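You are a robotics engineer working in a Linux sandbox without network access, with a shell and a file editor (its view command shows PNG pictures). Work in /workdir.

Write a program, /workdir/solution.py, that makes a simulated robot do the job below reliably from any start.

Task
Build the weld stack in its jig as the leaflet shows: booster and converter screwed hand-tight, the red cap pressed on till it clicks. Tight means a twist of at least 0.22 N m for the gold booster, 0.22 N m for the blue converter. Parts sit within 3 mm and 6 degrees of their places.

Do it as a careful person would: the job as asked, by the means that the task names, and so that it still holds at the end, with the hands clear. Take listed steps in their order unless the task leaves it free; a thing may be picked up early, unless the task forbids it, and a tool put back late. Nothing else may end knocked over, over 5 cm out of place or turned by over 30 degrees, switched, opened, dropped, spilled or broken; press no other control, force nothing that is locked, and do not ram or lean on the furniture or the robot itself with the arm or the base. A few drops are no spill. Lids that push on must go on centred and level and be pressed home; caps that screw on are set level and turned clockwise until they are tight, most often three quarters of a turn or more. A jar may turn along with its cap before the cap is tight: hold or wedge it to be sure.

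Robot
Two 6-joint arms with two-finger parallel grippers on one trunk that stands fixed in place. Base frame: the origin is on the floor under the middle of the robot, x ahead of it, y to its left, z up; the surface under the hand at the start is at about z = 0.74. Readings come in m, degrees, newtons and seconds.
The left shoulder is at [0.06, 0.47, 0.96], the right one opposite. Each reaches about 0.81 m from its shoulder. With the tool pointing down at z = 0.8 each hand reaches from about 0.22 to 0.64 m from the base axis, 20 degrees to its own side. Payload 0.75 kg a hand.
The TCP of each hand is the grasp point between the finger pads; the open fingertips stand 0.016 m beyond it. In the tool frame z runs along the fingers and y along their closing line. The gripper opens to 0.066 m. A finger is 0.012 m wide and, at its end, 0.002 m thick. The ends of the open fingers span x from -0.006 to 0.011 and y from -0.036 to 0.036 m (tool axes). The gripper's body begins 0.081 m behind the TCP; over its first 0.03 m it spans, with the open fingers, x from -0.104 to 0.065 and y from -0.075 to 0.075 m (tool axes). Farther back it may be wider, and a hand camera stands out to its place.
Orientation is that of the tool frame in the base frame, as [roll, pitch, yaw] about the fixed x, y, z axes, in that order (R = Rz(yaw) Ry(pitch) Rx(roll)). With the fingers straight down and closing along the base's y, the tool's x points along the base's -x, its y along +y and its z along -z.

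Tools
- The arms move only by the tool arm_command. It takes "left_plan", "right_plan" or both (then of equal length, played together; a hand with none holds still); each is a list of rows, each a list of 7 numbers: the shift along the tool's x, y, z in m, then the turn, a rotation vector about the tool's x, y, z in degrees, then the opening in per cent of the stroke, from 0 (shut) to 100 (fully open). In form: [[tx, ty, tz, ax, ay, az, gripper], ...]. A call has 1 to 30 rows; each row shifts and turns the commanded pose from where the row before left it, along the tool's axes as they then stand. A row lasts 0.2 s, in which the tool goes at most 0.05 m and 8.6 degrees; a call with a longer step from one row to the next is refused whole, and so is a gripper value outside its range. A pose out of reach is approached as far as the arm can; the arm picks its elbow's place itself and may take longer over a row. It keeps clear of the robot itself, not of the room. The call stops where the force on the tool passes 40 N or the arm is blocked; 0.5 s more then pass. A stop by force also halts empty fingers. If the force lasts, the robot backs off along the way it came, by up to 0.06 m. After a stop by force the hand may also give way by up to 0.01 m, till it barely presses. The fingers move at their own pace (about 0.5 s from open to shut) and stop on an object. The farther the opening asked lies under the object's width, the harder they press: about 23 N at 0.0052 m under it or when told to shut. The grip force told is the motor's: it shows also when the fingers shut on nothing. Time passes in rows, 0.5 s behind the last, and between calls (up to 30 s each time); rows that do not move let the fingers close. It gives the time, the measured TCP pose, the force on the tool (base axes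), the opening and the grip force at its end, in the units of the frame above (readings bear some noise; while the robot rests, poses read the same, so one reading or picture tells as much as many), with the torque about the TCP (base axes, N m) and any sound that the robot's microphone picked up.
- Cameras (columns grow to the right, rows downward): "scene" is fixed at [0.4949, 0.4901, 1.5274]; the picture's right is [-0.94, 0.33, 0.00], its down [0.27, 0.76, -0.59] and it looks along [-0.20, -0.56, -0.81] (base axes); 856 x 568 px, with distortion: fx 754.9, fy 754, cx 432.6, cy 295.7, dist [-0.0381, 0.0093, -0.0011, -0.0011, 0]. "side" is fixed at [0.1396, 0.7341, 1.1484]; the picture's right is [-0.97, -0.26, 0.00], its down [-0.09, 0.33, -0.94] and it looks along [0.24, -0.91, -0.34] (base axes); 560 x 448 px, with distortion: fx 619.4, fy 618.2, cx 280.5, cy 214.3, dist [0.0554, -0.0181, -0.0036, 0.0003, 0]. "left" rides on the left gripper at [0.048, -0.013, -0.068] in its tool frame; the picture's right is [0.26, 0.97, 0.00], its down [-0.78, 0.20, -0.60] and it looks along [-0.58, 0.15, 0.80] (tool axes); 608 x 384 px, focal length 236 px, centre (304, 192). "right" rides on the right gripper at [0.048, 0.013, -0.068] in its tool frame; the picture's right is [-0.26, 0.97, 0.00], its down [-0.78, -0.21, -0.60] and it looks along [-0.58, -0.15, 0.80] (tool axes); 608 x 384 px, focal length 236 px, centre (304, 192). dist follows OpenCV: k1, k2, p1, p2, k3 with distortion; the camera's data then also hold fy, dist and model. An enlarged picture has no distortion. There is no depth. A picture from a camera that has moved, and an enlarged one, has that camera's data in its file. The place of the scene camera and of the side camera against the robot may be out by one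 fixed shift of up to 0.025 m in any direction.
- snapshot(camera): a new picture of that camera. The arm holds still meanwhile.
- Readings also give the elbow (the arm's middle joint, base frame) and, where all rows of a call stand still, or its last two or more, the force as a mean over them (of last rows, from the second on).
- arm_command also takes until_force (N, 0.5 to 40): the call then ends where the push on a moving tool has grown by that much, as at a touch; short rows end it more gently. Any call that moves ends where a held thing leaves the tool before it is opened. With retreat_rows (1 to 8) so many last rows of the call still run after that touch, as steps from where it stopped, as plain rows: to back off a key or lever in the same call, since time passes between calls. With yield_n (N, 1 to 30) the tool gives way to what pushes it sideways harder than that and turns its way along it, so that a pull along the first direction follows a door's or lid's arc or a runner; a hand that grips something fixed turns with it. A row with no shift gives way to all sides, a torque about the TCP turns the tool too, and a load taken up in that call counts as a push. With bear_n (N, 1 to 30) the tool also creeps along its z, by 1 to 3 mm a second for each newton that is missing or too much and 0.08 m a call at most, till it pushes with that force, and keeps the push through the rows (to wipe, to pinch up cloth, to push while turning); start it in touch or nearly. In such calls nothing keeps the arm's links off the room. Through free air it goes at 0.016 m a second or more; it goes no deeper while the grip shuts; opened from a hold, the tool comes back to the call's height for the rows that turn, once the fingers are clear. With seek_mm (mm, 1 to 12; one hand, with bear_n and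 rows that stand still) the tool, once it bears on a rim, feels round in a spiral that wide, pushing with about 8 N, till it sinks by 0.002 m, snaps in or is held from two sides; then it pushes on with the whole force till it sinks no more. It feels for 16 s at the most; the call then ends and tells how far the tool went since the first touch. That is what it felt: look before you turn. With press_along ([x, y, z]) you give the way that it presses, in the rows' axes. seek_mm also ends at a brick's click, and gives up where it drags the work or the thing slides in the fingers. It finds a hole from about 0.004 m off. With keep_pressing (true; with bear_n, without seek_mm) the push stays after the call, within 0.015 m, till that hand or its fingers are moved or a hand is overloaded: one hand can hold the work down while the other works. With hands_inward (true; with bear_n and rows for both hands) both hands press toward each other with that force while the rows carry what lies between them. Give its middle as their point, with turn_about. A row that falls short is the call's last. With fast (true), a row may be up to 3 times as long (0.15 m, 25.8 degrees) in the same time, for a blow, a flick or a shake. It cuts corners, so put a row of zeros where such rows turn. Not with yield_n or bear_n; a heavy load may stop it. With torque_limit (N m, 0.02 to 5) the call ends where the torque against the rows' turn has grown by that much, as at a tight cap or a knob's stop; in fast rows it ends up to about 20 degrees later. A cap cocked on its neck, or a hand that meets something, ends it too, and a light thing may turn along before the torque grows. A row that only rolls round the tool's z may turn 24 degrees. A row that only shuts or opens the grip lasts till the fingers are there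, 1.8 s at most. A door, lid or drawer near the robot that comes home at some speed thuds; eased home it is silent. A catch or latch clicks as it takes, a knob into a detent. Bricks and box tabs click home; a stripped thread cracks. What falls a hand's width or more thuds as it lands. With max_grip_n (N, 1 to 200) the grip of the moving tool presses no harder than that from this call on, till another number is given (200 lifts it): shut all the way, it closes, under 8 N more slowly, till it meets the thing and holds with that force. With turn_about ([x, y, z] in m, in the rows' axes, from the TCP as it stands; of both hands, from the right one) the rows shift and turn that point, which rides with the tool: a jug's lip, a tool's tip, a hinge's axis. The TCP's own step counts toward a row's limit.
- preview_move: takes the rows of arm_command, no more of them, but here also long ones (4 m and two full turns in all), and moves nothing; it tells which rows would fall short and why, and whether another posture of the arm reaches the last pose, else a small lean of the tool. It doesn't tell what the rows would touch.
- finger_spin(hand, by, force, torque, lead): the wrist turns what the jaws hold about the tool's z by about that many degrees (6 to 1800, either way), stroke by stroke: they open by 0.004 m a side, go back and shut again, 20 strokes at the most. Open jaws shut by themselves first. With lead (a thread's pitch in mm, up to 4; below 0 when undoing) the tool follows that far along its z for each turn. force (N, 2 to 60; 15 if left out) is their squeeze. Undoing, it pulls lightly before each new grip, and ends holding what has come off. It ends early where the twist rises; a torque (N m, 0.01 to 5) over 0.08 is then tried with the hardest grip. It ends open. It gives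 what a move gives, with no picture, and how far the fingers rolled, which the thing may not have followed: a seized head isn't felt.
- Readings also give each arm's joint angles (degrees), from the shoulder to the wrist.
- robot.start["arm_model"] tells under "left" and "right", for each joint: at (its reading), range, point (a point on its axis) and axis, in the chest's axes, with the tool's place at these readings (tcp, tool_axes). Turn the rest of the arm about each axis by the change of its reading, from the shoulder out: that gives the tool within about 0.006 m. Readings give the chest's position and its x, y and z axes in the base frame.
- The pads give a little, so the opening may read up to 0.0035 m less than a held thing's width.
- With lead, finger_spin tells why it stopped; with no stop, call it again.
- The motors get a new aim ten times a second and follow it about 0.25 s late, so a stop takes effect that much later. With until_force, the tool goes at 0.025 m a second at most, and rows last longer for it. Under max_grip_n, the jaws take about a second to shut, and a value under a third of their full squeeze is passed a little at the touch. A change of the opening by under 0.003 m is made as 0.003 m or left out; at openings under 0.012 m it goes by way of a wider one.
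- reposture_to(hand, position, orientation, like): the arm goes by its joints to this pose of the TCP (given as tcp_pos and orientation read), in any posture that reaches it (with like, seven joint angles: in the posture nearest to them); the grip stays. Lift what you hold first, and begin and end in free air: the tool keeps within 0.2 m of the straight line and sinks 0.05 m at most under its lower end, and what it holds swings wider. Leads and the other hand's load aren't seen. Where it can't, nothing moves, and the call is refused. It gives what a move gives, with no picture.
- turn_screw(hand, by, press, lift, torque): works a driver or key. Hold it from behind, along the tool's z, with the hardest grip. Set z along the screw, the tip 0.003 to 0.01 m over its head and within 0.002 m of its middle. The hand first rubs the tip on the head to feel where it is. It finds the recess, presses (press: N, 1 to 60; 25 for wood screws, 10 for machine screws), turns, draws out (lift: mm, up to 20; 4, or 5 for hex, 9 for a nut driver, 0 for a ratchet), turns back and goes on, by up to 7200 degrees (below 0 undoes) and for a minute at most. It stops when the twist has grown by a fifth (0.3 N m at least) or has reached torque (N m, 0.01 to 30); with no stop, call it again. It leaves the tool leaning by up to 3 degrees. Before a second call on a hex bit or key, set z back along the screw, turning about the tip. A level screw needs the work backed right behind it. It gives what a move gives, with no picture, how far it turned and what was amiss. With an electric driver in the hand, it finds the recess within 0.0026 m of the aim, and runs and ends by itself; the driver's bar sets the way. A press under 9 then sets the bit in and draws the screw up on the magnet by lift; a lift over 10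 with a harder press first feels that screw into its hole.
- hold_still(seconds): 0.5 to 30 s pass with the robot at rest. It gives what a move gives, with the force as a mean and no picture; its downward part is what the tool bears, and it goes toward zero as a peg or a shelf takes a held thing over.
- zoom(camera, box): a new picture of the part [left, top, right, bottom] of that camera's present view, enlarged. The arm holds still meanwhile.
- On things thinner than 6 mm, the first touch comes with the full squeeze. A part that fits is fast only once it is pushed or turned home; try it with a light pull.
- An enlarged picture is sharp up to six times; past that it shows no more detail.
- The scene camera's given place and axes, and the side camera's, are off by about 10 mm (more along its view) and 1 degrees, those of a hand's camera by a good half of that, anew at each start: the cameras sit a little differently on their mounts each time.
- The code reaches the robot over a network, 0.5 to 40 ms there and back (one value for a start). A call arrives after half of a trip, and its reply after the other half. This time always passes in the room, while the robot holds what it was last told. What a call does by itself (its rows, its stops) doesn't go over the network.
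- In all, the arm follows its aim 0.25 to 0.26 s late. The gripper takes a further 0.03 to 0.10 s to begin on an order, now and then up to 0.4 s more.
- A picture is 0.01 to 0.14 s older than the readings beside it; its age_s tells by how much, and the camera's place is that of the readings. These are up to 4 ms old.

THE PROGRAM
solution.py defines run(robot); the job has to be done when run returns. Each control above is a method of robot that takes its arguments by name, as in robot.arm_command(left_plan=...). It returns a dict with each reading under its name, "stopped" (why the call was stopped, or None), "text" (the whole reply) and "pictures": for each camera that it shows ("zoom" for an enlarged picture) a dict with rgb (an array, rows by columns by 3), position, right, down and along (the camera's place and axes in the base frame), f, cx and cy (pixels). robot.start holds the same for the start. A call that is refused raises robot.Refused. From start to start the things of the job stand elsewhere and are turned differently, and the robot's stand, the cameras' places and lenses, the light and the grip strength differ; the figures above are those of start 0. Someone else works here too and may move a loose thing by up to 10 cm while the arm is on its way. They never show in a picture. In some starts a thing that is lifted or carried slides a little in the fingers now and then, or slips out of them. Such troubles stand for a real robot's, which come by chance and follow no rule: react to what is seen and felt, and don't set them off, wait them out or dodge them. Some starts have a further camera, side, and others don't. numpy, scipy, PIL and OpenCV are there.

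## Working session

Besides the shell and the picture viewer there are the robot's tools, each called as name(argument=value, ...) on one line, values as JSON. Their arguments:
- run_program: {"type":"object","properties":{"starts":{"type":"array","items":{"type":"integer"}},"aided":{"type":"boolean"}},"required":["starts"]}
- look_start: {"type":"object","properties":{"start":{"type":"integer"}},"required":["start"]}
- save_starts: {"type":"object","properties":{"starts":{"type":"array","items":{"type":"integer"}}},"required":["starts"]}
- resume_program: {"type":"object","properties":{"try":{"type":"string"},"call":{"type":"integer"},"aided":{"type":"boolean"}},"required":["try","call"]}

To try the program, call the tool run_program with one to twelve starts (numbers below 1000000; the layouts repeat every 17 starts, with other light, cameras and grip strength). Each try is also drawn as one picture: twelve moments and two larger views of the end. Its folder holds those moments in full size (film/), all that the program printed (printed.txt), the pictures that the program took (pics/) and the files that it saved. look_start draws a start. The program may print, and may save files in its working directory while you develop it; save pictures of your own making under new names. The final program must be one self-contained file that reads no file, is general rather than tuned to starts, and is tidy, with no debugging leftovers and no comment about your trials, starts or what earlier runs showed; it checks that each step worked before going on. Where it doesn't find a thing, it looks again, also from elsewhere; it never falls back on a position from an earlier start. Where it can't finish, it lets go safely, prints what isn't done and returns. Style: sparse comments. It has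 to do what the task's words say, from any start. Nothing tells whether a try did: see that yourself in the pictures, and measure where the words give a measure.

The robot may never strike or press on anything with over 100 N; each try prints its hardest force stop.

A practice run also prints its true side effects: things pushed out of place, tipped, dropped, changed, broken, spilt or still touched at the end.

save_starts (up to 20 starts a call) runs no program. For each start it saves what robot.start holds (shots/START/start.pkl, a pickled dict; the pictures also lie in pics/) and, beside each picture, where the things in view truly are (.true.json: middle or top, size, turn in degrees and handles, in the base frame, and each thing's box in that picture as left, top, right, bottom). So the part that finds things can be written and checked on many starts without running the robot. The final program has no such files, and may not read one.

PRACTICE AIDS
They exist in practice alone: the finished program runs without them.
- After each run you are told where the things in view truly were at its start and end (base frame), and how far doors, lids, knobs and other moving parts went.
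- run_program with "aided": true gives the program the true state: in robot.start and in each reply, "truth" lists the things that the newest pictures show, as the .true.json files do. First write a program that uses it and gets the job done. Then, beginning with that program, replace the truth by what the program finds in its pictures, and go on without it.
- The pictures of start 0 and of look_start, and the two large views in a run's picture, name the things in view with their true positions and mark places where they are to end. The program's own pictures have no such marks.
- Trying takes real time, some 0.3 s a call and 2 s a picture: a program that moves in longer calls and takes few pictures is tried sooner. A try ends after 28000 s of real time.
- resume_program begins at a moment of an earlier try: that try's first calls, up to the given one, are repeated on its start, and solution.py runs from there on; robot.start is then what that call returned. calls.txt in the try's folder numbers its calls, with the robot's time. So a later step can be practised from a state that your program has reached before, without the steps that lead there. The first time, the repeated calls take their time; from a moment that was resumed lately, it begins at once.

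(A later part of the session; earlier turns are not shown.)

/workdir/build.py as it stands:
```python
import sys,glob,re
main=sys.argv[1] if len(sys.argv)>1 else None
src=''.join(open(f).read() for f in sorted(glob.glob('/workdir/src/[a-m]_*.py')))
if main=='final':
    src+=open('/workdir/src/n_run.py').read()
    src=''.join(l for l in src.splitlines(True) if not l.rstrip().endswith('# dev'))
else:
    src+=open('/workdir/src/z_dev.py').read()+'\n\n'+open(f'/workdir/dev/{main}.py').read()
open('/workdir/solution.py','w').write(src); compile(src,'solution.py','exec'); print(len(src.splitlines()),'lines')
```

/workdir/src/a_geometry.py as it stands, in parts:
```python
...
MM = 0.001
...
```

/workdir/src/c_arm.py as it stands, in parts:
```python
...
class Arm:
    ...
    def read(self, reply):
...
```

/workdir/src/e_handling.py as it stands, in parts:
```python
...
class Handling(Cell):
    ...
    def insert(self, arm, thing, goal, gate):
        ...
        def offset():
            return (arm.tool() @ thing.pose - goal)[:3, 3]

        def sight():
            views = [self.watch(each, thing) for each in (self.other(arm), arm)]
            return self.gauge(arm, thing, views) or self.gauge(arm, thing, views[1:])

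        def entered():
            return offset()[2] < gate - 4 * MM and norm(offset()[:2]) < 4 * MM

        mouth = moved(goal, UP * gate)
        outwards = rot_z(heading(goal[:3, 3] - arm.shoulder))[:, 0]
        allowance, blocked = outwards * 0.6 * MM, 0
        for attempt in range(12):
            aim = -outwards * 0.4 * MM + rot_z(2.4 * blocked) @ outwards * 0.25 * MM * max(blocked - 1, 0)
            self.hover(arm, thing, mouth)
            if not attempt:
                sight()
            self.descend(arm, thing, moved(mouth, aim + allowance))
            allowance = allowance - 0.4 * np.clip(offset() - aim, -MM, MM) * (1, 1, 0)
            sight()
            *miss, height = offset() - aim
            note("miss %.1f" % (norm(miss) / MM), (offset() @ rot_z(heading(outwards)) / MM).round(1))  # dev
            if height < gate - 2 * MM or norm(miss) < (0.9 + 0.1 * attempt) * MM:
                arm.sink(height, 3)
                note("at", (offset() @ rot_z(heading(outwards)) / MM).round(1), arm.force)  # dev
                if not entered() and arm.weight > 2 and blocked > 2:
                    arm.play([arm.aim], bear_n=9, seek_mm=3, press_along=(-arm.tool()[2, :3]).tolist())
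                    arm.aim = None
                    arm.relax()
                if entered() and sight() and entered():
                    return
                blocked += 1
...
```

```bash
cd /workdir && cat src/c_arm.py src/b_vision.py
```

```text
# ---------------------------------------------------------------- one arm

UPPER_ARM, FOREARM, WRIST_TO_TCP = np.hypot(0.3, 0.05955), 0.3, 0.1997
ELBOW_BEND = np.arctan2(0.05955, 0.3)
LOWEST = np.array([-170, -95, 26, -165, -100, -168]) * DEG
HIGHEST = np.array([170, 66, 160, 165, 120, 168]) * DEG
STROKE = 66 * MM
FINGER = Hull((16, -1.7, 8.7, 0, 1.7), (-15, -12.5, 14.5, 2.9, 15.2), (-32, -17, 19, 4.5, 22),
              (-52, -22, 24, 6, 26), (-76, -13, 15, 6, 28))
RAIL = Hull((-75, -25, 28, -75, 75), (-101, -25, 28, -75, 75))
HOUSING = Hull((-90, -108, -55, -24, 24), (-140, -108, -25, -24, 24))
CAMERA = Hull((-60, 40, 67, -13, 13), (-92, 28, 67, -13, 13))
WRIST = Hull((-101, -26, 26, -30, 30), (-225, -26, 26, -30, 30))


def fingertips(opening):
    """The finger edges that the hand's own camera sees."""
    edges = np.array([[(8.7, 0.05, 16.1), (-1.65, -0.05, 15.8)], [(-1.65, -0.05, 15.8), (-12.5, 2.9, -15)],
                      [(8.1, 1.6, 16.3), (14.5, 15.2, -15)]]) + (0, opening / MM / 2, 0)
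    return Thing("fingertips", [Wire(edges * (1, side, 1)) for side in (1, -1)])


class Arm:
    """Joint angles q are as read. The calibration holds joint offsets, camera seat and base shift.

    The trim is what the calibration is still out by at the present place of work.
    """

    def __init__(self, robot, name):
        self.robot, self.name = robot, name
        self.side = 1 if name == "right" else -1
        self.shoulder = np.array([0.06, -0.47 * self.side, 0.96])
        self.calibration, self.trim = np.zeros(15), np.zeros(3)
        self.aim, self.grip, self.weight, self.droop, self.heard = None, 100, 0, np.zeros(6), ""
        self.read(robot.start)
        picture = robot.start["pictures"][name]
        self.mount = inv(self.reading) @ camera_pose(picture)
        self.lens = picture["f"], np.array([picture["cx"], picture["cy"]]), np.array(picture["rgb"].shape[1::-1])

    def chain(self, q):
        """The tool's pose, the joints' axes and a point on each."""
        q = q * (self.side, 1, 1, self.side, 1, self.side)
        waist = rot_z(q[0])
        elbow = self.shoulder + (waist @ rot_y(q[1] + ELBOW_BEND))[:, 2] * UPPER_ARM
        forearm = waist @ rot_y(q[1] + q[2]) @ rot_z(q[3])
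        wrist = elbow + forearm[:, 2] * FOREARM
        hand = forearm @ rot_y(q[4]) @ rot_z(q[5])
        axes = np.array([UP * self.side, waist[:, 1], waist[:, 1], forearm[:, 2] * self.side, forearm[:, 1],
                         hand[:, 2] * self.side])
        points = np.array([self.shoulder, self.shoulder, elbow, wrist, wrist, wrist])
        return pose(hand, wrist + hand[:, 2] * WRIST_TO_TCP), axes, points

    def jacobian(self, q):
        T, axes, points = self.chain(q)
        return np.vstack([np.cross(axes, T[:3, 3] - points).T, axes.T])

    def tool(self, q=None):
        q = self.q if q is None else q
        return moved(self.chain(q + self.calibration[:6])[0], self.calibration[12:] + self.trim)

    def seat(self):
        return self.mount @ expm(self.calibration[6:12])

    def camera(self, q=None):
        return self.tool(q) @ self.seat()

    def pieces(self, opening=None):
        half = (self.opening if opening is None else opening) / 2
        fingers = [(FINGER, pose(np.diag([1, side, 1]), (0, side * half, 0))) for side in (1, -1)]
        camera = CAMERA, pose(p=(0, 13 * MM * self.side, 0))
        return fingers + [camera] + [(hull, np.eye(4)) for hull in (RAIL, HOUSING, WRIST)]

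    def joints(self, T, near=None):
        """The readings at which the tool truly stands at T, or None."""
        wrist = T[:3, 3] - T[:3, 2] * WRIST_TO_TCP - self.calibration[12:] - self.trim - self.shoulder
        cos = (wrist @ wrist - UPPER_ARM ** 2 - FOREARM ** 2) / (2 * UPPER_ARM * FOREARM)
        if abs(cos) > 1:
            return None
        bend, waist = np.arccos(cos), heading(wrist)
        lift = angle(UP, wrist) - np.arctan2(FOREARM * np.sin(bend), UPPER_ARM + FOREARM * cos)
        M = (rot_z(waist) @ rot_y(lift + bend)).T @ T[:3, :3]
        options = [np.array([waist * self.side, lift - ELBOW_BEND, bend + ELBOW_BEND,
                             self.side * np.arctan2(k * M[1, 2], k * M[0, 2]), k * angle(UP, M[:, 2]),
                             self.side * np.arctan2(k * M[2, 1], -k * M[2, 0])]) - self.calibration[:6]
                   for k in (1, -1)]
        if near is None:
            options = [q for q in options if (q > LOWEST).all() and (q < HIGHEST).all()]
            return min(options, key=lambda q: abs(q[3]) + 0.3 * abs(q[5]), default=None)
        q = min(options, key=lambda q: norm(q - near))
        return q if (q > LOWEST - 4 * DEG).all() and (q < HIGHEST + 4 * DEG).all() and norm(q - near) < 2 else None

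    def read(self, reply):
        def get(key):
            return np.array(reply[f"{self.name}_{key}"], float)

        self.reading = pose(Rotation.from_euler("xyz", get("orientation"), degrees=True).as_matrix(), get("tcp_pos"))
        self.opening, self.torque = float(get("opening")), get("wrist_torque")
        self.heard += str(reply.get("heard", ""))
        self.force = get("mean force" if f"{self.name}_mean force" in reply else "force")
        q = get("joint angles")[[0, 1, 3, 4, 5, 6]] * DEG
        T = self.chain(q)[0]
        error = np.concatenate([self.reading[:3, 3] - T[:3, 3], logm(self.reading @ inv(T))[3:]])
        weight = np.repeat([10.0, 1.0], 3)
        J = self.jacobian(q) * weight[:, None]
        self.q = q + np.linalg.solve(J.T @ J + np.eye(6), J.T @ (error * weight))
        return reply

    def slack(self, q):
        """The command's lead over a resting joint: its middle from gravity, its half width from friction."""
        T, axes, points = self.chain(q)
        elbow, wrist, tcp = (np.cross(p - points, axes)[:, 2] for p in (points[2], points[3], T[:3, 3]))
        sag = -(elbow * (0, 1.35, 0, 0, 0, 0) + wrist * (0, 2.2, 1.45, 0, 0, 0) + tcp * (0, 0, 0, 2.5, 1.25, 0)
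                + tcp * (0, 0.23, 0.15, 0.55, 0.2, 0) * self.weight)
        band = np.array([0.12, 0.43 + 0.46 * abs(sag[1]), 0.34, 0.16, 0.26, 0.16])
        return sag * DEG + self.droop, band * DEG

    def lead(self, q, start=None, state=None):
        """The command that takes each joint through its dead band to q, and where in the band it ends."""
        sag, band = self.slack(q)
        if start is None:
            start, state = self.q, self.state()
        way = np.clip((q - start) / (0.1 * DEG), -1, 1)
        state = np.where(state * np.sign(way) > 1, state, state + abs(way) * (np.sign(way) - state))
        return q + sag + band * state, state

    def state(self):
        if self.aim is None:
            return np.zeros(6)
        sag, band = self.slack(self.q)
        return np.clip((self.aim_joints() - self.q - sag) / band, -1.3, 1.3)

    def aim_joints(self):
        q = self.q
        for _ in range(4):
            T = self.chain(q)[0]
            error = np.concatenate([self.aim[:3, 3] - T[:3, 3], logm(self.aim @ inv(T))[3:]])
            J = self.jacobian(q)
            q = q + np.linalg.solve(J.T @ J + 1e-5 * np.eye(6), J.T @ error)
        return q

    def command(self, q, halvings=3):
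        """Sets the command anew, moving by the joints; a way that is refused is taken in halves."""
        T = self.chain(q)[0]
        try:
            reply = self.robot.reposture_to(
                hand=self.name, position=T[:3, 3].tolist(), like=np.insert(q / DEG, 2, 0).tolist(),
                orientation=Rotation.from_matrix(T[:3, :3]).as_euler("xyz", degrees=True).tolist())
        except self.robot.Refused as refusal:
            if not halvings:
                raise Trouble(f"the {self.name} arm can't move there: {refusal}")
            self.command((self.q + q) / 2, halvings - 1)
            return self.command(q, halvings - 1)
        self.aim = None
        if self.read(reply)["stopped"]:
            raise Trouble(f"the {self.name} arm was stopped: {reply['stopped']}")
        self.aim = T

    def jump(self, q):
        far = abs(q - self.q) > 3 * DEG
        self.command(self.lead(q)[0])
        self.droop -= np.clip(np.where(far, self.q - q, 0), -DEG, DEG) * (0, 0.5, 0.2, 0, 0.1, 0)

    def play(self, aims, **options):
        """Runs the command through these poses, a row each. Returns the last reply."""
        if self.aim is None:
            self.command(self.lead(self.q)[0])
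        rows = []
        for aim in aims:
            step = logm(inv(self.aim) @ aim)
            for left in range(1 + int(max(norm(step[:3]) / 0.04, norm(step[3:]) / (8 * DEG))), 0, -1):
                step = logm(inv(self.aim) @ aim) / left
                row = np.concatenate([step[:3].round(4), (step[3:] / DEG).round(2)])
                self.aim = self.aim @ expm(np.concatenate([row[:3], row[3:] * DEG]))
                rows.append([*row.tolist(), float(self.grip)])
        for k in range(0, len(rows), 30):
            reply = self.read(self.robot.arm_command(**{f"{self.name}_plan": rows[k:k + 30]}, **options))
            if reply["stopped"]:
                note("stopped", reply["stopped"])  # dev
                self.aim = None
                break
        return reply

    def follow(self, poses, **options):
        """Takes the tool through these true poses, making up for sag and friction."""
        aims, q, state = [], self.q, self.state()
        for T in poses:
            start, q = q, self.joints(T, q)
            if q is None:
                raise Trouble(f"out of the {self.name} arm's reach")
            command, state = self.lead(q, start, state)
            aims.append(self.chain(command)[0])
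        return self.play(aims, **options)

    def shift(self, by, step=8 * MM):
        start, count = self.tool(), 1 + int(norm(by) / step)
        self.follow([moved(start, by * (k + 1) / count) for k in range(count)])

    def nudge(self, by, rows=1):
        """Shifts the command without turning it, which the joints follow most evenly."""
        return self.play([moved(self.aim, by)] * rows)

    def easy_way(self):
        """The way down on which waist, shoulder and elbow all keep turning one way."""
        _, axes, points = self.chain(self.q)
        waist, shoulder, elbow = unit(np.cross(axes[:3], points[3] - points[:3]))
        return unit(1.3 * shoulder + elbow + 0.25 * waist)

    def reach(self, T):
        for _ in range(3):
            self.follow([T])
            miss = logm(inv(T) @ self.tool())
            if norm(miss[:3]) < 2 * MM and norm(miss[3:]) < 0.5 * DEG:
                break

    def glide(self, goal, point, way, finest=0.5 * MM):
        """Takes this point of the tool along way to the goal. Returns by how much it is off at the end.

        It is steered only as far as shoulder and elbow needn't turn back, and goes slowly at the end,
        so that the joints creep and don't jerk.
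        """
        start = self.tool()
        self.follow([moved(start, way * k * MM) for k in (1, 2, 3, 3)])
        free = self.force
        for _ in range(40):
            off = goal - apply(self.tool(), point)
            along = off @ way
            note("  glide %.1f" % (along / MM), ((off - way * along) / MM).round(1), self.force)  # dev
            if along < 0.6 * finest or (free - self.force) @ way > 7:
                break
            step = np.clip(along / 5, finest, 4 * MM)
            aside = 0.7 * (off - way * along)
            sideways = rot_z(heading(self.tool()[:3, 3] - self.shoulder))[:, 1]
            sideways = sideways * (sideways @ aside)
            rates = np.linalg.inv(self.jacobian(self.q))[1:3, :3]
            against = min((-(rates @ (aside - sideways)) / (rates @ way * step)).max(), 4)
            self.nudge(way * step + sideways + (aside - sideways) / max(against, 1), 5 if along < 8 * MM else 3)
        return off

    def sink(self, depth, limit):
        """Goes straight down by depth, or till the push from below has grown by limit."""
        start, free = self.tool()[2, 3], self.force[2]
        for _ in range(int(depth / MM) + 15):
            gone = start - self.tool()[2, 3]
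            note("  sink %.1f" % (gone / MM), (self.tool()[:3, 3] / MM).round(1), self.force)  # dev
            if gone > depth or self.force[2] - free > limit:
                break
            self.nudge(-UP * (0.7 if gone < 3 * MM else 1.5) * MM, 4)

    def bear_down(self, limit):
        """Presses ever harder, keeping the tool over its place, till a snap is heard or the limit is reached."""
        start, self.heard = self.tool(), ""
        for _ in range(45):
            snapped = "snap" in self.heard or "click" in self.heard
            drift = (self.tool() - start)[:3, 3] * (1, 1, 0)
            note("  bear", ((self.tool() - start)[:3, 3] / MM).round(1), self.force, self.heard)  # dev
            if self.force[2] > limit or norm(drift) > 6 * MM or self.nudge(-UP * 2.5 * MM - drift, 4)["stopped"] or snapped:
                break
        self.relax()
        return snapped

    def relax(self):
        """Puts the command in the middle of the dead bands, where the arm doesn't creep."""
        self.play([self.chain(self.q + self.slack(self.q)[0])[0]])

    def set_opening(self, width):
        self.grip = np.clip(width / STROKE * 100, 0, 100)
        if self.aim is None:
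            self.command(self.lead(self.q)[0])
        for _ in range(4):
            before = self.opening
            self.play([self.aim] * 2)
            if abs(self.opening - width) < 1.5 * MM or (abs(self.opening - before) < 0.3 * MM and _):
                break


def camera_pose(picture):
    axes = np.array([picture["right"], picture["down"], picture["along"]]).T
    return pose(Rotation.from_matrix(axes).as_matrix(), picture["position"])


# ---------------------------------------------------------------- pictures

MAT = np.array([84, 125, 111], np.float32)


class View:
    """A picture, the pose of its camera with that pose's covariance, and the hands as they stood."""

    def __init__(self, picture, camera, doubt, arms, owner=None):
        rgb = np.ascontiguousarray(picture["rgb"], np.uint8)
        self.f = picture["f"]
        self.centre = np.array([picture["cx"], picture["cy"]]) - 0.5
        if np.any(picture.get("dist")):
            lens, ideal = (np.array([[self.f, 0, self.centre[0]], [0, fy, self.centre[1]], [0, 0, 1]])
                           for fy in (picture.get("fy", self.f), self.f))
            rgb = cv2.undistort(rgb, lens, np.array(picture["dist"], float), None, ideal)
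        self.rgb = rgb  # dev
        self.image = cv2.GaussianBlur(rgb.astype(np.float32), (0, 0), 0.8)
        self.size = np.array(rgb.shape[1::-1])
        self.camera, self.doubt = camera, doubt
        self.tools = {arm.name: arm.tool() for arm in arms}
        self.hands = [(hull, inv(camera) @ arm.tool() @ T) for arm in arms for hull, T in arm.pieces()
                      if hull is FINGER or arm is not owner]
        self.masks, self.grain = None, None

    def pixel(self, local):
        return local[..., :2] / np.maximum(local[..., 2:], 1e-4) * self.f + self.centre

    def project(self, points):
        return self.pixel(apply(inv(self.camera), points))

    def on_plane(self, uv, z):
        ray = self.camera[:3, :3] @ np.append((uv - self.centre) / self.f, 1)
        return self.camera[:3, 3] + ray * (z - self.camera[2, 3]) / min(ray[2], -1e-3)

    def scale(self, point):
        """Pixels per metre there."""
        return self.f / max(apply(inv(self.camera), point)[2], 0.01)

    def place(self, thing):
        return self.tools[thing.hand] @ thing.pose if thing.hand else thing.pose

    def shows(self, uv):
        return ((uv > 4) & (uv < self.size - 5)).all(-1)

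    def lookup(self, image, uv):
        at = np.clip(np.round(uv).astype(int), 0, self.size - 1)
        return image[at[..., 1], at[..., 0]]

    def mask(self, colour):
        """Pixels of that colour, with the light evened out by the green mat."""
        if self.masks is None:
            hue, sat, val = cv2.split(cv2.cvtColor(self.image / 255, cv2.COLOR_RGB2HSV))
            green = (hue > 120) & (hue < 185) & (sat > 0.2) & (val > 0.15)
            gain = MAT / np.median(self.image[green], 0) if green.mean() > 0.03 else 1
            hue, sat, val = cv2.split(cv2.cvtColor(self.image * gain / 255, cv2.COLOR_RGB2HSV))
            mat = (hue > 135) & (hue < 182) & (sat > 0.22) & (sat < 0.55)
            self.masks = dict(
                mat=mat,
                blue=(hue > 195) & (hue < 240) & (sat > 0.45),
                gold=(hue > 35) & (hue < 70) & (sat > 0.45),
                copper=(hue > 12) & (hue < 45) & (sat > 0.35),
                red=((hue < 14) | (hue > 348)) & (sat > 0.42) & (val > 0.25),
                pink=((hue < 8) | (hue > 295)) & (sat > 0.1) & (sat < 0.45) & (val > 0.3),
                grey=~mat & (sat < 0.3) & (hue > 100) & (hue < 300) & (val > 0.27) | (sat < 0.08) & (val > 0.4),
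                dark=~mat & (sat < 0.3) & (val < 0.48),
                paper=(sat < 0.2) & (val > 0.58))
        return self.masks[colour]

    def agreement(self, trace, span):
        """How well the traced edges meet edges of their direction, for each shift up to span."""
        if self.grain is None:
            soft = cv2.GaussianBlur(self.image, (0, 0), 2)
            gx, gy = (cv2.Sobel(soft, cv2.CV_32F, *d) / 8 for d in ((1, 0), (0, 1)))
            xx, xy, yy = (gx * gx).sum(2), (gx * gy).sum(2), (gy * gy).sum(2)
            self.grain = np.stack([xx - yy, 2 * xy]) / (xx + yy + 9)
        a, b = np.pad(self.grain, ((0, 0), (span, span), (span, span)))
        n = 2 * span + 1
        score = np.zeros((n, n), np.float32)
        for (u, v), (nx, ny) in zip(np.round(trace.uv).astype(int).tolist(), trace.normal.tolist()):
            score += a[v:v + n, u:u + n] * (nx * nx - ny * ny) + b[v:v + n, u:u + n] * (2 * nx * ny)
        return score / (len(trace.uv) + 10)


class Trace:
    """The visible edge points of a thing at T (in the camera's frame) and the picture's edges near them."""

    def __init__(self, view, thing, T, blockers, reach):
        self.view = view
        eye = inv(T)[:3, 3]
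        edges = [edge for solid in thing.solids for edge in solid.edges(eye)]
        points, tangents = (np.vstack(column) for column in zip(*edges))
        local = apply(T, points)
        keep = (local[:, 2] > 0.01) & view.shows(view.pixel(local))
        for solid, S in [(solid, T) for solid in thing.solids] + blockers:
            back = inv(S)
            start = apply(back, local[keep])
            keep[keep] = ~solid.blocks(start, unit(back[:3, 3] - start), norm(local[keep], axis=1))
        self.share = keep.mean()
        self.points, self.uv = points[keep], view.pixel(local[keep])
        tangent = unit(view.pixel(local[keep] + tangents[keep] @ T[:3, :3].T * 1e-4) - self.uv)
        self.normal = tangent[:, ::-1] * (1, -1)
        self.offsets = self.strength = np.zeros((len(self.uv), 1))
        if len(self.uv) and reach:
            self.find_edges(tangent, int(np.ceil(reach)) + 2)

    def find_edges(self, tangent, reach):
        steps = np.arange(-reach, reach + 1.0)
        line = self.uv[:, None] + self.normal[:, None] * steps[:, None]
        profile = np.mean([cv2.remap(self.view.image, (line + tangent[:, None] * k).astype(np.float32), None,
                                     cv2.INTER_LINEAR, borderMode=cv2.BORDER_REPLICATE)
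                           for k in (-2.5, 0, 2.5)], 0)
        slope = norm(profile[:, 2:] - profile[:, :-2], axis=2) / 2
        a, b, c = slope[:, :-2], slope[:, 1:-1], slope[:, 2:]
        peaks = np.where((b >= a) & (b > c), b, 0)
        offsets = steps[2:-2] + (a - c) / np.minimum(2 * (a - 2 * b + c), -1e-6)
        best = np.argsort(-peaks, 1)[:, :4]
        self.offsets = np.take_along_axis(offsets, best, 1)
        peaks = np.take_along_axis(peaks, best, 1)
        self.strength = peaks ** 2 / (peaks ** 2 + 16)

    def linearise(self, T):
        """How far the points have moved along their normals, and the slopes by camera and by thing."""
        local = apply(T, self.points)
        depth = np.maximum(local[:, 2:], 1e-3)
        slope = np.hstack([self.normal, -(self.normal * local[:, :2]).sum(1, keepdims=True) / depth])
        slope *= self.view.f / depth
        own = slope @ T[:3, :3]
        gone = ((self.view.pixel(local) - self.uv) * self.normal).sum(1)
        return gone, -np.hstack([slope, np.cross(local, slope)]), np.hstack([own, np.cross(self.points, own)])

    def pull(self, gone, sigma):
        off = self.offsets - gone[:, None]
        weight = self.strength * np.exp(-0.5 * np.minimum((off / sigma) ** 2, 80))
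        total = weight.sum(1)
        return (weight * off).sum(1) / (total + 1e-12), total / (total + 0.15)


class Fit:
    """Shifts cameras and things, within their covariances, till model edges lie on picture edges."""

    def __init__(self, views, doubts, others=()):
        self.views, self.things, self.others = views, list(doubts), others
        self.prior = np.linalg.inv(block_diag(*[view.doubt for view in views], *doubts.values()))
        self.moves = {item: np.eye(4) for item in views + self.things}
        self.traces, self.found, self.information = {}, {}, self.prior

    def camera(self, view):
        return view.camera @ self.moves[view]

    def pose(self, thing):
        return thing.pose @ self.moves[thing]

    def seen(self, view, thing):
        return inv(self.camera(view)) @ view.place(thing) @ self.moves.get(thing, np.eye(4))

    def trace(self, reach):
        for view, thing in itertools.product(self.views, self.things):
            blockers = [(solid, self.seen(view, other)) for other in [*self.things, *self.others]
                        if other is not thing for solid in other.solids]
            hands = view.hands if len(thing.bounds) else []
            self.traces[view, thing] = Trace(view, thing, self.seen(view, thing), blockers + hands, reach)

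    def step(self, sigma, shift=None):
        items = list(self.moves)
        H = self.prior.copy()
        b = -self.prior @ np.concatenate([logm(move) for move in self.moves.values()])
        for (view, thing), trace in self.traces.items():
            gone, *slopes = trace.linearise(self.seen(view, thing))
            pull, weight = trace.pull(gone, sigma) if shift is None else (trace.normal @ shift - gone, gone * 0 + 1)
            self.found[view, thing] = weight
            J = np.hstack(slopes)
            rows = np.concatenate([6 * items.index(item) + np.arange(6) for item in (view, thing)])
            H[np.ix_(rows, rows)] += J.T @ (J * weight[:, None]) / (2 * sigma) ** 2
            b[rows] += J.T @ (weight * pull) / (2 * sigma) ** 2
        for item, change in zip(items, np.linalg.solve(H, b).reshape(-1, 6)):
            self.moves[item] = self.moves[item] @ expm(change)
        self.information = H

    def solve(self, reach=8, finest=0.8):
        sigma = reach / 2
        while True:
            self.trace(max(2.5 * sigma, 3))
            for _ in range(5):
                self.step(sigma)
            if sigma <= finest:
                return self
            sigma = max(0.55 * sigma, finest)

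    def quality(self, thing=None, view=None):
        """The share of edge points that met an edge."""
        weights = np.concatenate([w for (v, t), w in self.found.items() if thing in (t, None) and view in (v, None)])
        return weights.sum() / (len(weights) + 8)

    def covariance(self, item):
        k = 6 * list(self.moves).index(item)
        return np.linalg.inv(self.information)[k:k + 6, k:k + 6]


def locate(view, guesses, span, others=(), tries=3):
    """The best fit among guesses (thing, covariance), each tried up to span pixels away."""
    starts = []
    for thing, doubt in guesses:
        fit = Fit([view], {thing: doubt}, others)
        fit.trace(0)
        score = view.agreement(fit.traces[view, thing], int(span))
        for _ in range(1 + tries // len(guesses)):
            v, u = np.unravel_index(score.argmax(), score.shape)
            starts.append((score[v, u], fit, np.array([u, v]) - int(span)))
            cv2.circle(score, (int(u), int(v)), 8, -9, -1)
    fits = []
    for _, fit, shift in sorted(starts, key=lambda start: -start[0])[:tries]:
        fit = copy.copy(fit)
        fit.moves, fit.traces, fit.found = dict(fit.moves), dict(fit.traces), {}
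        for _ in range(3):
            fit.step(5, shift)
        fits.append(fit.solve(12))
    return max(fits, key=Fit.quality)
```

```bash
cd /workdir && cat dev/edit.py && python3 - <<'E'
exec(open('dev/edit.py').read())
import inspect
s=open('src/e_handling.py').read()
old='''            allowance = allowance - 0.4 * np.clip(offset() - aim, -MM, MM) * (1, 1, 0)
            sight()
            *miss, height = offset() - aim
'''
new='''            sight()
            *miss, height = offset() - aim
            allowance = allowance - 0.5 * np.clip([*miss, 0], -1.2 * MM, 1.2 * MM)
'''
assert old in s
s=s.replace(old,new)
s=s.replace("aim = -outwards * 0.4 * MM + rot_z","aim = -outwards * 0.6 * MM + rot_z")
open('src/e_handling.py','w').write(s)
E
python3 build.py full; cat dev/side.py dev/trb.py
```

```text
def sub(path, old, new, count=1):
    path='/workdir/src/'+path if '/' not in path else path
    s=open(path).read()
    assert old in s, (path, old)
    open(path,'w').write(s.replace(old,new,count))
def between(path, start, end, new):
    path='/workdir/src/'+path if '/' not in path else path
    s=open(path).read(); a=s.index(start); b=s.index(end,a) if end else len(s)
    open(path,'w').write(s[:a]+new+s[b:])
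1886 lines
import sys,glob,re
for d in sorted(glob.glob(f'/workdir/runs/{sys.argv[1]}_start*')):
    L=open(d+'/log.txt').read().splitlines(); out=[]; seen=set()
    for i,l in enumerate(L):
        if 'gauge' in l and 'in hand' in L[i-1]:
            n=re.search(r'gauge (.*) \|',l)[1]
            a,b=[[float(x) for x in re.findall(r'\d\.\d\d',p)] for p in l.split('|')[1].split(';')]
            tr=re.search(r'trim \[(.*?)\]',L[i+1]); cam=re.search(r'array\(\[(.*?)\]',L[i+1])
            tries=0
            for x in L[i:]:
                if 'CHECKP' in x or 'TROUBLE' in x: break
                tries+=bool(re.search(r'\] miss',x))
            out.append(f"{n[:3]} {max(a[:-1])*100:.0f}/{a[-1]*100:.0f} t{sum(float(x)**2 for x in tr[1].split())**.5 if tr else -1:.1f} x{tries}")
    print(d[-3:],' | '.join(out))
import sys,re
run,s=sys.argv[1:3]; which=[int(x) for x in sys.argv[3:]]
d=f'/workdir/runs/{run}_start{s}'
L=open(d+'/detail.txt').read().splitlines(); T=open(d+'/truth.txt').read().splitlines()
c=lambda l:int(re.match(r'\[(\d+)',l)[1]) if re.match(r'\[(\d+)',l) else -1
n=0
for i,l in enumerate(L):
    if 'TROUBLE' in l:
        n+=1
        if which and n not in which: continue
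        j=max([k for k in range(i) if re.search(r'\] +(plan|aside|screw)',L[k])],default=0)
        print('---',s,n)
        name=re.search(r'(horn|washer|booster|ring|converter|cap)',L[j]); name=name[1] if name else 'booster'
        for x in L[j:i+1][:1]+[x for x in L[j+1:i+1] if not re.search('glide|sink|unmoved',x)][-7:]: print(x[:150])
        tt=[t for t in T if name in t and 'holder' not in t]
        print('   ',' '.join(re.sub(r'[a-z ,]+',' ',t) for t in [t for t in tt if c(t)<=c(l)][-4:]+[t for t in tt if c(l)<c(t)<c(l)+14][-2:]))
```

run_program(starts=[68,69,70,71,72,73,74,75,76,77,78,84], aided=true)

```text
start 68: the program ran to its end; ended at 1710 s after 1408 calls; force stops 0; side effects: none; picture: runs/045_start68/film.png
truly, at the start (base frame, m): silver horn middle [0.361, 0.04, 0.778], turned 89.0 degrees; copper washer middle [0.545, 0.14, 0.756], turned -85.0 degrees; black mounting ring middle [0.323, 0.184, 0.747], turned 24.0 degrees; copper washer middle [0.551, 0.082, 0.756], turned -85.0 degrees; gold booster middle [0.548, -0.131, 0.761], turned -93.0 degrees; blue converter middle [0.45, -0.147, 0.761], turned 111.0 degrees; red dust cap middle [0.361, -0.085, 0.748], turned 89.0 degrees; washer holder middle [0.548, 0.111, 0.749], turned -85.0 degrees
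truly, at the end (base frame, m): silver horn middle [0.465, -0.01, 0.788], turned 89.0 degrees; copper washer middle [0.465, -0.01, 0.815], turned -81.0 degrees; black mounting ring middle [0.465, -0.01, 0.856], turned 105.0 degrees; copper washer middle [0.466, -0.01, 0.88], turned -109.0 degrees; gold booster middle [0.465, -0.01, 0.854], turned -105.0 degrees; blue converter middle [0.465, -0.01, 0.918], turned -126.0 degrees; red dust cap middle [0.465, -0.01, 0.953], turned 135.0 degrees
RESULT built
cpu 45 wall 2126

start 69: the program ran to its end; ended at 1894 s after 1599 calls; force stops 0; side effects: none; picture: runs/045_start69/film.png
truly, at the start (base frame, m): silver horn middle [0.443, 0.292, 0.778], turned 54.0 degrees; copper washer middle [0.536, 0.268, 0.756], turned -88.0 degrees; black mounting ring middle [0.406, -0.009, 0.747], turned -139.0 degrees; copper washer middle [0.538, 0.21, 0.756], turned -88.0 degrees; gold booster middle [0.503, -0.21, 0.761], turned -4.0 degrees; blue converter middle [0.575, 0.137, 0.761], turned 62.0 degrees; red dust cap middle [0.455, -0.105, 0.748], turned -8.0 degrees; washer holder middle [0.537, 0.239, 0.749], turned -88.0 degrees
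truly, at the end (base frame, m): silver horn middle [0.515, -0.01, 0.788], turned 89.0 degrees; copper washer middle [0.515, -0.01, 0.815], turned -70.0 degrees; black mounting ring middle [0.515, -0.01, 0.856], turned 172.0 degrees; copper washer middle [0.515, -0.01, 0.88], turned -78.0 degrees; gold booster middle [0.515, -0.01, 0.854], turned 174.0 degrees; blue converter middle [0.515, -0.01, 0.918], turned -35.0 degrees; red dust cap middle [0.515, -0.01, 0.953], turned -61.0 degrees
Trouble: the horn isn't where it was
RESULT built
cpu 55 wall 2309

start 70: the program ran to its end; ended at 1760 s after 1508 calls; force stops 0; side effects: none; picture: runs/045_start70/film.png
truly, at the start (base frame, m): silver horn middle [0.416, 0.075, 0.778], turned 109.0 degrees; copper washer middle [0.504, 0.105, 0.756], turned -86.0 degrees; black mounting ring middle [0.374, -0.221, 0.747], turned -81.0 degrees; copper washer middle [0.508, 0.047, 0.756], turned -86.0 degrees; gold booster middle [0.331, 0.079, 0.761], turned -19.0 degrees; blue converter middle [0.373, -0.09, 0.761], turned -54.0 degrees; red dust cap middle [0.485, -0.277, 0.748], turned 32.0 degrees; washer holder middle [0.506, 0.076, 0.749], turned -86.0 degrees; leaflet middle [0.724, -0.139, 0.873], turned -93.0 degrees
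truly, at the end (base frame, m): silver horn middle [0.465, -0.11, 0.788], turned 89.0 degrees; copper washer middle [0.465, -0.11, 0.815], turned -71.0 degrees; black mounting ring middle [0.465, -0.11, 0.856], turned -163.0 degrees; copper washer middle [0.465, -0.11, 0.88], turned -81.0 degrees; gold booster middle [0.465, -0.11, 0.854], turned 53.0 degrees; blue converter middle [0.465, -0.11, 0.918], turned -98.0 degrees; red dust cap middle [0.465, -0.11, 0.953], turned -2.0 degrees
RESULT built
cpu 53 wall 2129

start 71: the program ran to its end; ended at 1694 s after 1450 calls; force stops 0; side effects: none; picture: runs/045_start71/film.png
truly, at the start (base frame, m): silver horn middle [0.584, -0.058, 0.778], turned -91.0 degrees; copper washer middle [0.477, 0.273, 0.756], turned -110.0 degrees; black mounting ring middle [0.338, 0.214, 0.747], turned 124.0 degrees; copper washer middle [0.456, 0.219, 0.756], turned -110.0 degrees; gold booster middle [0.352, -0.142, 0.761], turned -53.0 degrees; blue converter middle [0.499, -0.2, 0.761], turned 19.0 degrees; red dust cap middle [0.302, -0.234, 0.748], turned -47.0 degrees; washer holder middle [0.467, 0.246, 0.749], turned -110.0 degrees; leaflet middle [0.726, -0.033, 0.873], turned -92.0 degrees
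truly, at the end (base frame, m): silver horn middle [0.465, -0.009, 0.788], turned -91.0 degrees; copper washer middle [0.465, -0.01, 0.815], turned -82.0 degrees; black mounting ring middle [0.465, -0.009, 0.856], turned -156.0 degrees; copper washer middle [0.465, -0.009, 0.88], turned -82.0 degrees; gold booster middle [0.465, -0.009, 0.854], turned 177.0 degrees; blue converter middle [0.465, -0.009, 0.918], turned 172.0 degrees; red dust cap middle [0.465, -0.009, 0.953], turned -148.0 degrees
RESULT built
cpu 52 wall 2114

start 72: the program ran to its end; ended at 2008 s after 1718 calls; force stops 0; side effects: none; picture: runs/045_start72/film.png
truly, at the start (base frame, m): silver horn middle [0.352, 0.149, 0.778], turned 86.0 degrees; copper washer middle [0.493, 0.271, 0.756], turned -123.0 degrees; black mounting ring middle [0.344, 0.336, 0.747], turned -3.0 degrees; copper washer middle [0.462, 0.222, 0.756], turned -123.0 degrees; gold booster middle [0.586, 0.131, 0.761], turned -3.0 degrees; blue converter middle [0.506, -0.244, 0.761], turned 43.0 degrees; red dust cap middle [0.38, -0.088, 0.748], turned -142.0 degrees; washer holder middle [0.478, 0.246, 0.749], turned -123.0 degrees; leaflet middle [0.74, 0.025, 0.873], turned -88.0 degrees
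truly, at the end (base frame, m): silver horn middle [0.515, 0.04, 0.788], turned 89.0 degrees; copper washer middle [0.515, 0.04, 0.815], turned 158.0 degrees; black mounting ring middle [0.516, 0.04, 0.856], turned -126.0 degrees; copper washer middle [0.515, 0.04, 0.88], turned 173.0 degrees; gold booster middle [0.515, 0.04, 0.854], turned -134.0 degrees; blue converter middle [0.515, 0.04, 0.918], turned -165.0 degrees; red dust cap middle [0.515, 0.04, 0.953], turned -153.0 degrees
Trouble: the left arm was stopped: stopped (left hand): the held thing left the tool; the commanded pose is now the measured one
RESULT built
cpu 59 wall 2340

start 73: the program ran to its end; ended at 1715 s after 1403 calls; force stops 0; side effects: none; picture: runs/045_start73/film.png
truly, at the start (base frame, m): silver horn middle [0.295, -0.012, 0.778], turned -139.0 degrees; copper washer middle [0.496, 0.23, 0.756], turned -121.0 degrees; black mounting ring middle [0.375, 0.271, 0.747], turned 139.0 degrees; copper washer middle [0.466, 0.181, 0.756], turned -121.0 degrees; gold booster middle [0.36, -0.201, 0.761], turned 35.0 degrees; blue converter middle [0.295, -0.138, 0.761], turned -174.0 degrees; red dust cap middle [0.513, -0.11, 0.748], turned 55.0 degrees; washer holder middle [0.481, 0.205, 0.749], turned -121.0 degrees; leaflet middle [0.669, -0.029, 0.873], turned -89.0 degrees
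truly, at the end (base frame, m): silver horn middle [0.415, -0.009, 0.788], turned -90.0 degrees; copper washer middle [0.415, -0.009, 0.815], turned 178.0 degrees; black mounting ring middle [0.415, -0.01, 0.856], turned 37.0 degrees; copper washer middle [0.416, -0.009, 0.88], turned 179.0 degrees; gold booster middle [0.415, -0.009, 0.854], turned -104.0 degrees; blue converter middle [0.415, -0.009, 0.918], turned -173.0 degrees; red dust cap middle [0.415, -0.009, 0.953], turned 74.0 degrees
RESULT built
cpu 45 wall 2071

start 74: the program ran to its end; ended at 2022 s after 1634 calls; force stops 0; side effects: none; picture: runs/045_start74/film.png
truly, at the start (base frame, m): silver horn middle [0.417, 0.245, 0.778], turned 98.0 degrees; copper washer middle [0.536, 0.244, 0.756], turned -88.0 degrees; black mounting ring middle [0.341, 0.138, 0.747], turned 149.0 degrees; copper washer middle [0.538, 0.186, 0.756], turned -88.0 degrees; gold booster middle [0.54, 0.005, 0.761], turned 23.0 degrees; blue converter middle [0.323, -0.061, 0.761], turned 42.0 degrees; red dust cap middle [0.536, -0.309, 0.748], turned 108.0 degrees; washer holder middle [0.537, 0.215, 0.749], turned -88.0 degrees; leaflet middle [0.704, -0.027, 0.873], turned -87.0 degrees
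truly, at the end (base frame, m): silver horn middle [0.313, 0.249, 0.76], turned 107.0 degrees; copper washer middle [0.536, 0.244, 0.756], turned -88.0 degrees; black mounting ring middle [0.341, 0.138, 0.747], turned 149.0 degrees; copper washer middle [0.538, 0.186, 0.756], turned -88.0 degrees; gold booster middle [0.446, -0.198, 0.761], turned 12.0 degrees; blue converter middle [0.323, -0.061, 0.761], turned 42.0 degrees; red dust cap middle [0.536, -0.309, 0.748], turned 108.0 degrees
Trouble: the horn isn't where it was
Trouble: the horn isn't to be seen
Trouble: the horn isn't to be seen
Trouble: the horn isn't to be seen
Trouble: the horn isn't to be seen
Trouble: the horn isn't to be seen
Trouble: the horn isn't to be seen
Trouble: the horn isn't to be seen
RESULT failed the horn isn't to be seen
cpu 169 wall 1876

start 75: the program ran to its end; ended at 1728 s after 1440 calls; force stops 0; side effects: none; picture: runs/045_start75/film.png
truly, at the start (base frame, m): silver horn middle [0.497, -0.033, 0.778], turned -61.0 degrees; copper washer middle [0.391, 0.185, 0.756], turned -74.0 degrees; black mounting ring middle [0.289, 0.161, 0.747], turned 25.0 degrees; copper washer middle [0.406, 0.129, 0.756], turned -74.0 degrees; gold booster middle [0.431, -0.257, 0.761], turned 25.0 degrees; blue converter middle [0.474, -0.139, 0.761], turned 33.0 degrees; red dust cap middle [0.257, -0.338, 0.748], turned 32.0 degrees; washer holder middle [0.399, 0.157, 0.749], turned -74.0 degrees; leaflet middle [0.654, 0.084, 0.873], turned -91.0 degrees
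truly, at the end (base frame, m): silver horn middle [0.415, -0.01, 0.788], turned -91.0 degrees; copper washer middle [0.415, -0.009, 0.815], turned -18.0 degrees; black mounting ring middle [0.416, -0.009, 0.856], turned 85.0 degrees; copper washer middle [0.415, -0.009, 0.88], turned -49.0 degrees; gold booster middle [0.415, -0.01, 0.854], turned -126.0 degrees; blue converter middle [0.415, -0.01, 0.918], turned 177.0 degrees; red dust cap middle [0.415, -0.01, 0.953], turned -70.0 degrees
RESULT built
cpu 51 wall 2097

start 76: the program ran to its end; ended at 1767 s after 1459 calls; force stops 0; side effects: none; picture: runs/045_start76/film.png
truly, at the start (base frame, m): silver horn middle [0.335, 0.103, 0.778], turned 173.0 degrees; copper washer middle [0.465, 0.099, 0.756], turned -85.0 degrees; black mounting ring middle [0.35, -0.049, 0.747], turned 147.0 degrees; copper washer middle [0.471, 0.042, 0.756], turned -85.0 degrees; gold booster middle [0.576, -0.104, 0.761], turned 120.0 degrees; blue converter middle [0.29, -0.144, 0.761], turned 125.0 degrees; red dust cap middle [0.305, -0.247, 0.748], turned 32.0 degrees; washer holder middle [0.468, 0.071, 0.749], turned -85.0 degrees; leaflet middle [0.733, -0.121, 0.873], turned -90.0 degrees
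truly, at the end (base frame, m): silver horn middle [0.465, -0.16, 0.788], turned 89.0 degrees; copper washer middle [0.465, -0.16, 0.815], turned -41.0 degrees; black mounting ring middle [0.465, -0.16, 0.856], turned 89.0 degrees; copper washer middle [0.465, -0.16, 0.88], turned -81.0 degrees; gold booster middle [0.465, -0.16, 0.854], turned -163.0 degrees; blue converter middle [0.465, -0.16, 0.918], turned -75.0 degrees; red dust cap middle [0.465, -0.16, 0.953], turned -63.0 degrees
RESULT built
cpu 48 wall 2136

start 77: the program ran to its end; ended at 1963 s after 1670 calls; force stops 0; side effects: none; picture: runs/045_start77/film.png
truly, at the start (base frame, m): silver horn middle [0.343, -0.035, 0.778], turned -10.0 degrees; copper washer middle [0.436, 0.059, 0.756], turned -64.0 degrees; black mounting ring middle [0.313, 0.105, 0.747], turned 68.0 degrees; copper washer middle [0.462, 0.006, 0.756], turned -64.0 degrees; gold booster middle [0.597, -0.435, 0.761], turned 138.0 degrees; blue converter middle [0.575, -0.156, 0.761], turned 48.0 degrees; red dust cap middle [0.393, -0.448, 0.748], turned -61.0 degrees; washer holder middle [0.449, 0.032, 0.749], turned -64.0 degrees; leaflet middle [0.734, -0.16, 0.873], turned -90.0 degrees
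truly, at the end (base frame, m): silver horn middle [0.465, -0.16, 0.788], turned 89.0 degrees; copper washer middle [0.466, -0.16, 0.815], turned -107.0 degrees; black mounting ring middle [0.465, -0.159, 0.856], turned 13.0 degrees; copper washer middle [0.464, -0.159, 0.88], turned -91.0 degrees; gold booster middle [0.465, -0.16, 0.854], turned -135.0 degrees; blue converter middle [0.465, -0.16, 0.918], turned -131.0 degrees; red dust cap middle [0.465, -0.16, 0.953], turned 53.0 degrees
Trouble: the ring isn't between the fingers
RESULT built
cpu 56 wall 2321

start 78: the program ran to its end; ended at 1678 s after 1395 calls; force stops 0; side effects: none; picture: runs/045_start78/film.png
truly, at the start (base frame, m): silver horn middle [0.347, -0.022, 0.778], turned 133.0 degrees; copper washer middle [0.551, 0.15, 0.756], turned -72.0 degrees; black mounting ring middle [0.344, 0.117, 0.747], turned 55.0 degrees; copper washer middle [0.568, 0.094, 0.756], turned -72.0 degrees; gold booster middle [0.415, -0.285, 0.761], turned -106.0 degrees; blue converter middle [0.572, -0.207, 0.761], turned -116.0 degrees; red dust cap middle [0.36, -0.17, 0.748], turned -32.0 degrees
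truly, at the end (base frame, m): silver horn middle [0.465, -0.11, 0.788], turned 89.0 degrees; copper washer middle [0.465, -0.11, 0.815], turned -43.0 degrees; black mounting ring middle [0.465, -0.109, 0.856], turned -7.0 degrees; copper washer middle [0.465, -0.11, 0.88], turned -135.0 degrees; gold booster middle [0.465, -0.11, 0.854], turned -124.0 degrees; blue converter middle [0.465, -0.11, 0.918], turned 127.0 degrees; red dust cap middle [0.465, -0.11, 0.953], turned -142.0 degrees
RESULT built
cpu 47 wall 2056

start 84: the program ran to its end; ended at 1820 s after 1567 calls; force stops 0; side effects: none; picture: runs/045_start84/film.png
truly, at the start (base frame, m): silver horn middle [0.496, 0.246, 0.778], turned -123.0 degrees; copper washer middle [0.498, 0.125, 0.756], turned -79.0 degrees; black mounting ring middle [0.262, 0.202, 0.747], turned 10.0 degrees; copper washer middle [0.508, 0.068, 0.756], turned -79.0 degrees; gold booster middle [0.288, -0.086, 0.761], turned -125.0 degrees; blue converter middle [0.518, -0.161, 0.761], turned 146.0 degrees; red dust cap middle [0.405, -0.215, 0.748], turned -134.0 degrees; washer holder middle [0.503, 0.096, 0.749], turned -79.0 degrees; leaflet middle [0.676, -0.115, 0.873], turned -90.0 degrees
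truly, at the end (base frame, m): silver horn middle [0.415, -0.059, 0.788], turned 89.0 degrees; copper washer middle [0.415, -0.059, 0.815], turned -131.0 degrees; black mounting ring middle [0.416, -0.06, 0.856], turned 78.0 degrees; copper washer middle [0.416, -0.059, 0.88], turned -135.0 degrees; gold booster middle [0.415, -0.059, 0.854], turned -171.0 degrees; blue converter middle [0.415, -0.059, 0.918], turned -104.0 degrees; red dust cap middle [0.415, -0.059, 0.953], turned 163.0 degrees
RESULT built
cpu 56 wall 2200
```

```bash
cd /workdir && python3 dev/trb.py 045 74 1; grep horn runs/045_start74/truth.txt | head -20; grep -n -m12 -E "plan|aside|TROUBLE|HEARD" runs/045_start74/log.txt | cut -c1-200; python3 dev/side.py 045
```

```text
--- 74 1
[183 196s] plan horn cost 1.9 take 0.7 left 32 0 True [ 0.4697 -0.0131  0.7497] [0. 0. 1.]
[187 201s] before horn | horn 0.14
[187 201s]   moved by [  2.2606 -15.8641   3.5284] colour 0.0
[187 201s] TROUBLE the horn isn't where it was
    [1] (0.417 0.245 0.778) 98.0 0 [185] (0.35 0.253 0.779) 106.0 34 [186] (0.313 0.249 0.76) 107.0 78
[1] silver horn (0.417, 0.245, 0.778) 98.0 0
[185] silver horn (0.35, 0.253, 0.779) 106.0 34
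[186] silver horn (0.313, 0.249, 0.76) 107.0 78
36:[101 106s] aside booster 5.3 ('right', 128, array([ 0.4234, -0.1734,  0.7685]))
43:[183 196s] plan horn cost 1.9 take 0.7 left 32 0 True [ 0.4697 -0.0131  0.7497] [0. 0. 1.]
45:[187 201s] TROUBLE the horn isn't where it was
94:[394 464s] TROUBLE the horn isn't to be seen
143:[600 723s] TROUBLE the horn isn't to be seen
192:[806 981s] TROUBLE the horn isn't to be seen
241:[1012 1240s] TROUBLE the horn isn't to be seen
290:[1218 1499s] TROUBLE the horn isn't to be seen
339:[1424 1757s] TROUBLE the horn isn't to be seen
388:[1630 2015s] TROUBLE the horn isn't to be seen
t68 hor 81/70 t0.8 x3 | hor 80/71 t0.5 x2 | hor 81/71 t0.5 x1 | fir 75/53 t0.3 x1 | boo 74/73 t1.1 x1 | rin 75/72 t1.4 x1 | sec 76/57 t1.7 x1 | con 74/75 t0.9 x1 | cap 75/69 t1.4 x2 | cap 73/63 t1.7 x1
t69 hor 82/67 t0.7 x2 | hor 82/72 t0.7 x1 | fir 70/58 t0.3 x1 | boo 75/65 t0.9 x1 | rin 72/67 t0.4 x1 | sec 75/57 t0.7 x1 | con 74/77 t0.4 x1 | cap 75/64 t1.1 x2 | cap 74/68 t1.2 x1
t70 hor 78/66 t0.4 x1 | fir 69/62 t0.7 x1 | boo 74/72 t0.8 x1 | rin 73/72 t1.1 x1 | sec 74/59 t1.9 x1 | con 75/77 t0.9 x1 | cap 72/57 t1.3 x2 | cap 74/60 t1.3 x1
t71 hor 82/67 t0.3 x1 | fir 66/53 t0.1 x1 | boo 76/71 t1.0 x2 | boo 74/73 t1.0 x1 | rin 73/70 t0.4 x1 | sec 72/57 t0.4 x1 | con 76/73 t1.5 x1 | cap 75/67 t1.2 x1
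t72 hor 82/69 t0.6 x2 | hor 82/70 t0.5 x1 | fir 70/43 t0.5 x1 | boo 73/76 t0.7 x1 | rin 73/68 t0.9 x1 | sec 74/51 t1.0 x2 | sec 73/46 t0.9 x1 | con 74/71 t1.3 x1 | cap 72/64 t1.1 x1
t73 hor 81/71 t0.7 x2 | hor 81/71 t0.9 x1 | fir 69/49 t0.3 x1 | boo 73/70 t0.4 x2 | boo 67/68 t0.6 x1 | rin 71/68 t0.5 x1 | sec 74/48 t0.6 x1 | con 75/59 t1.2 x2 | con 76/62 t1.8 x1 | cap 76/67 t1.1 x1
t74 
t75 hor 81/64 t0.3 x1 | fir 70/53 t1.2 x1 | boo 76/72 t0.8 x2 | boo 72/68 t1.1 x1 | rin 72/65 t2.1 x1 | sec 75/51 t2.3 x1 | con 72/69 t0.9 x1 | cap 76/67 t0.6 x1
t76 hor 77/60 t0.8 x1 | fir 65/64 t0.9 x1 | boo 66/64 t0.7 x1 | rin 66/66 t1.5 x1 | sec 70/57 t1.5 x1 | con 71/72 t1.6 x1 | cap 70/63 t2.3 x1
t77 hor 78/70 t0.3 x2 | hor 79/74 t0.5 x1 | fir 72/60 t0.3 x1 | boo 74/73 t0.5 x1 | rin 73/74 t0.9 x1 | sec 75/52 t0.7 x1 | con 74/74 t0.8 x1 | cap 76/58 t1.0 x4 | cap 77/65 t1.5 x3 | cap 76/66 t1.3 x2 | cap 77/67 t1.2 x1
t78 hor 78/64 t0.2 x1 | fir 61/51 t0.4 x1 | boo 74/67 t1.1 x1 | rin 72/70 t1.4 x1 | sec 75/58 t1.6 x1 | con 73/51 t0.9 x1 | cap 74/56 t1.3 x1
t84 hor 80/67 t0.5 x2 | hor 78/72 t0.7 x1 | fir 71/59 t0.5 x1 | boo 73/70 t0.4 x1 | rin 75/73 t1.8 x1 | sec 73/61 t1.8 x1 | con 76/74 t1.0 x2 | con 75/73 t0.6 x1 | cap 74/67 t0.9 x1
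```

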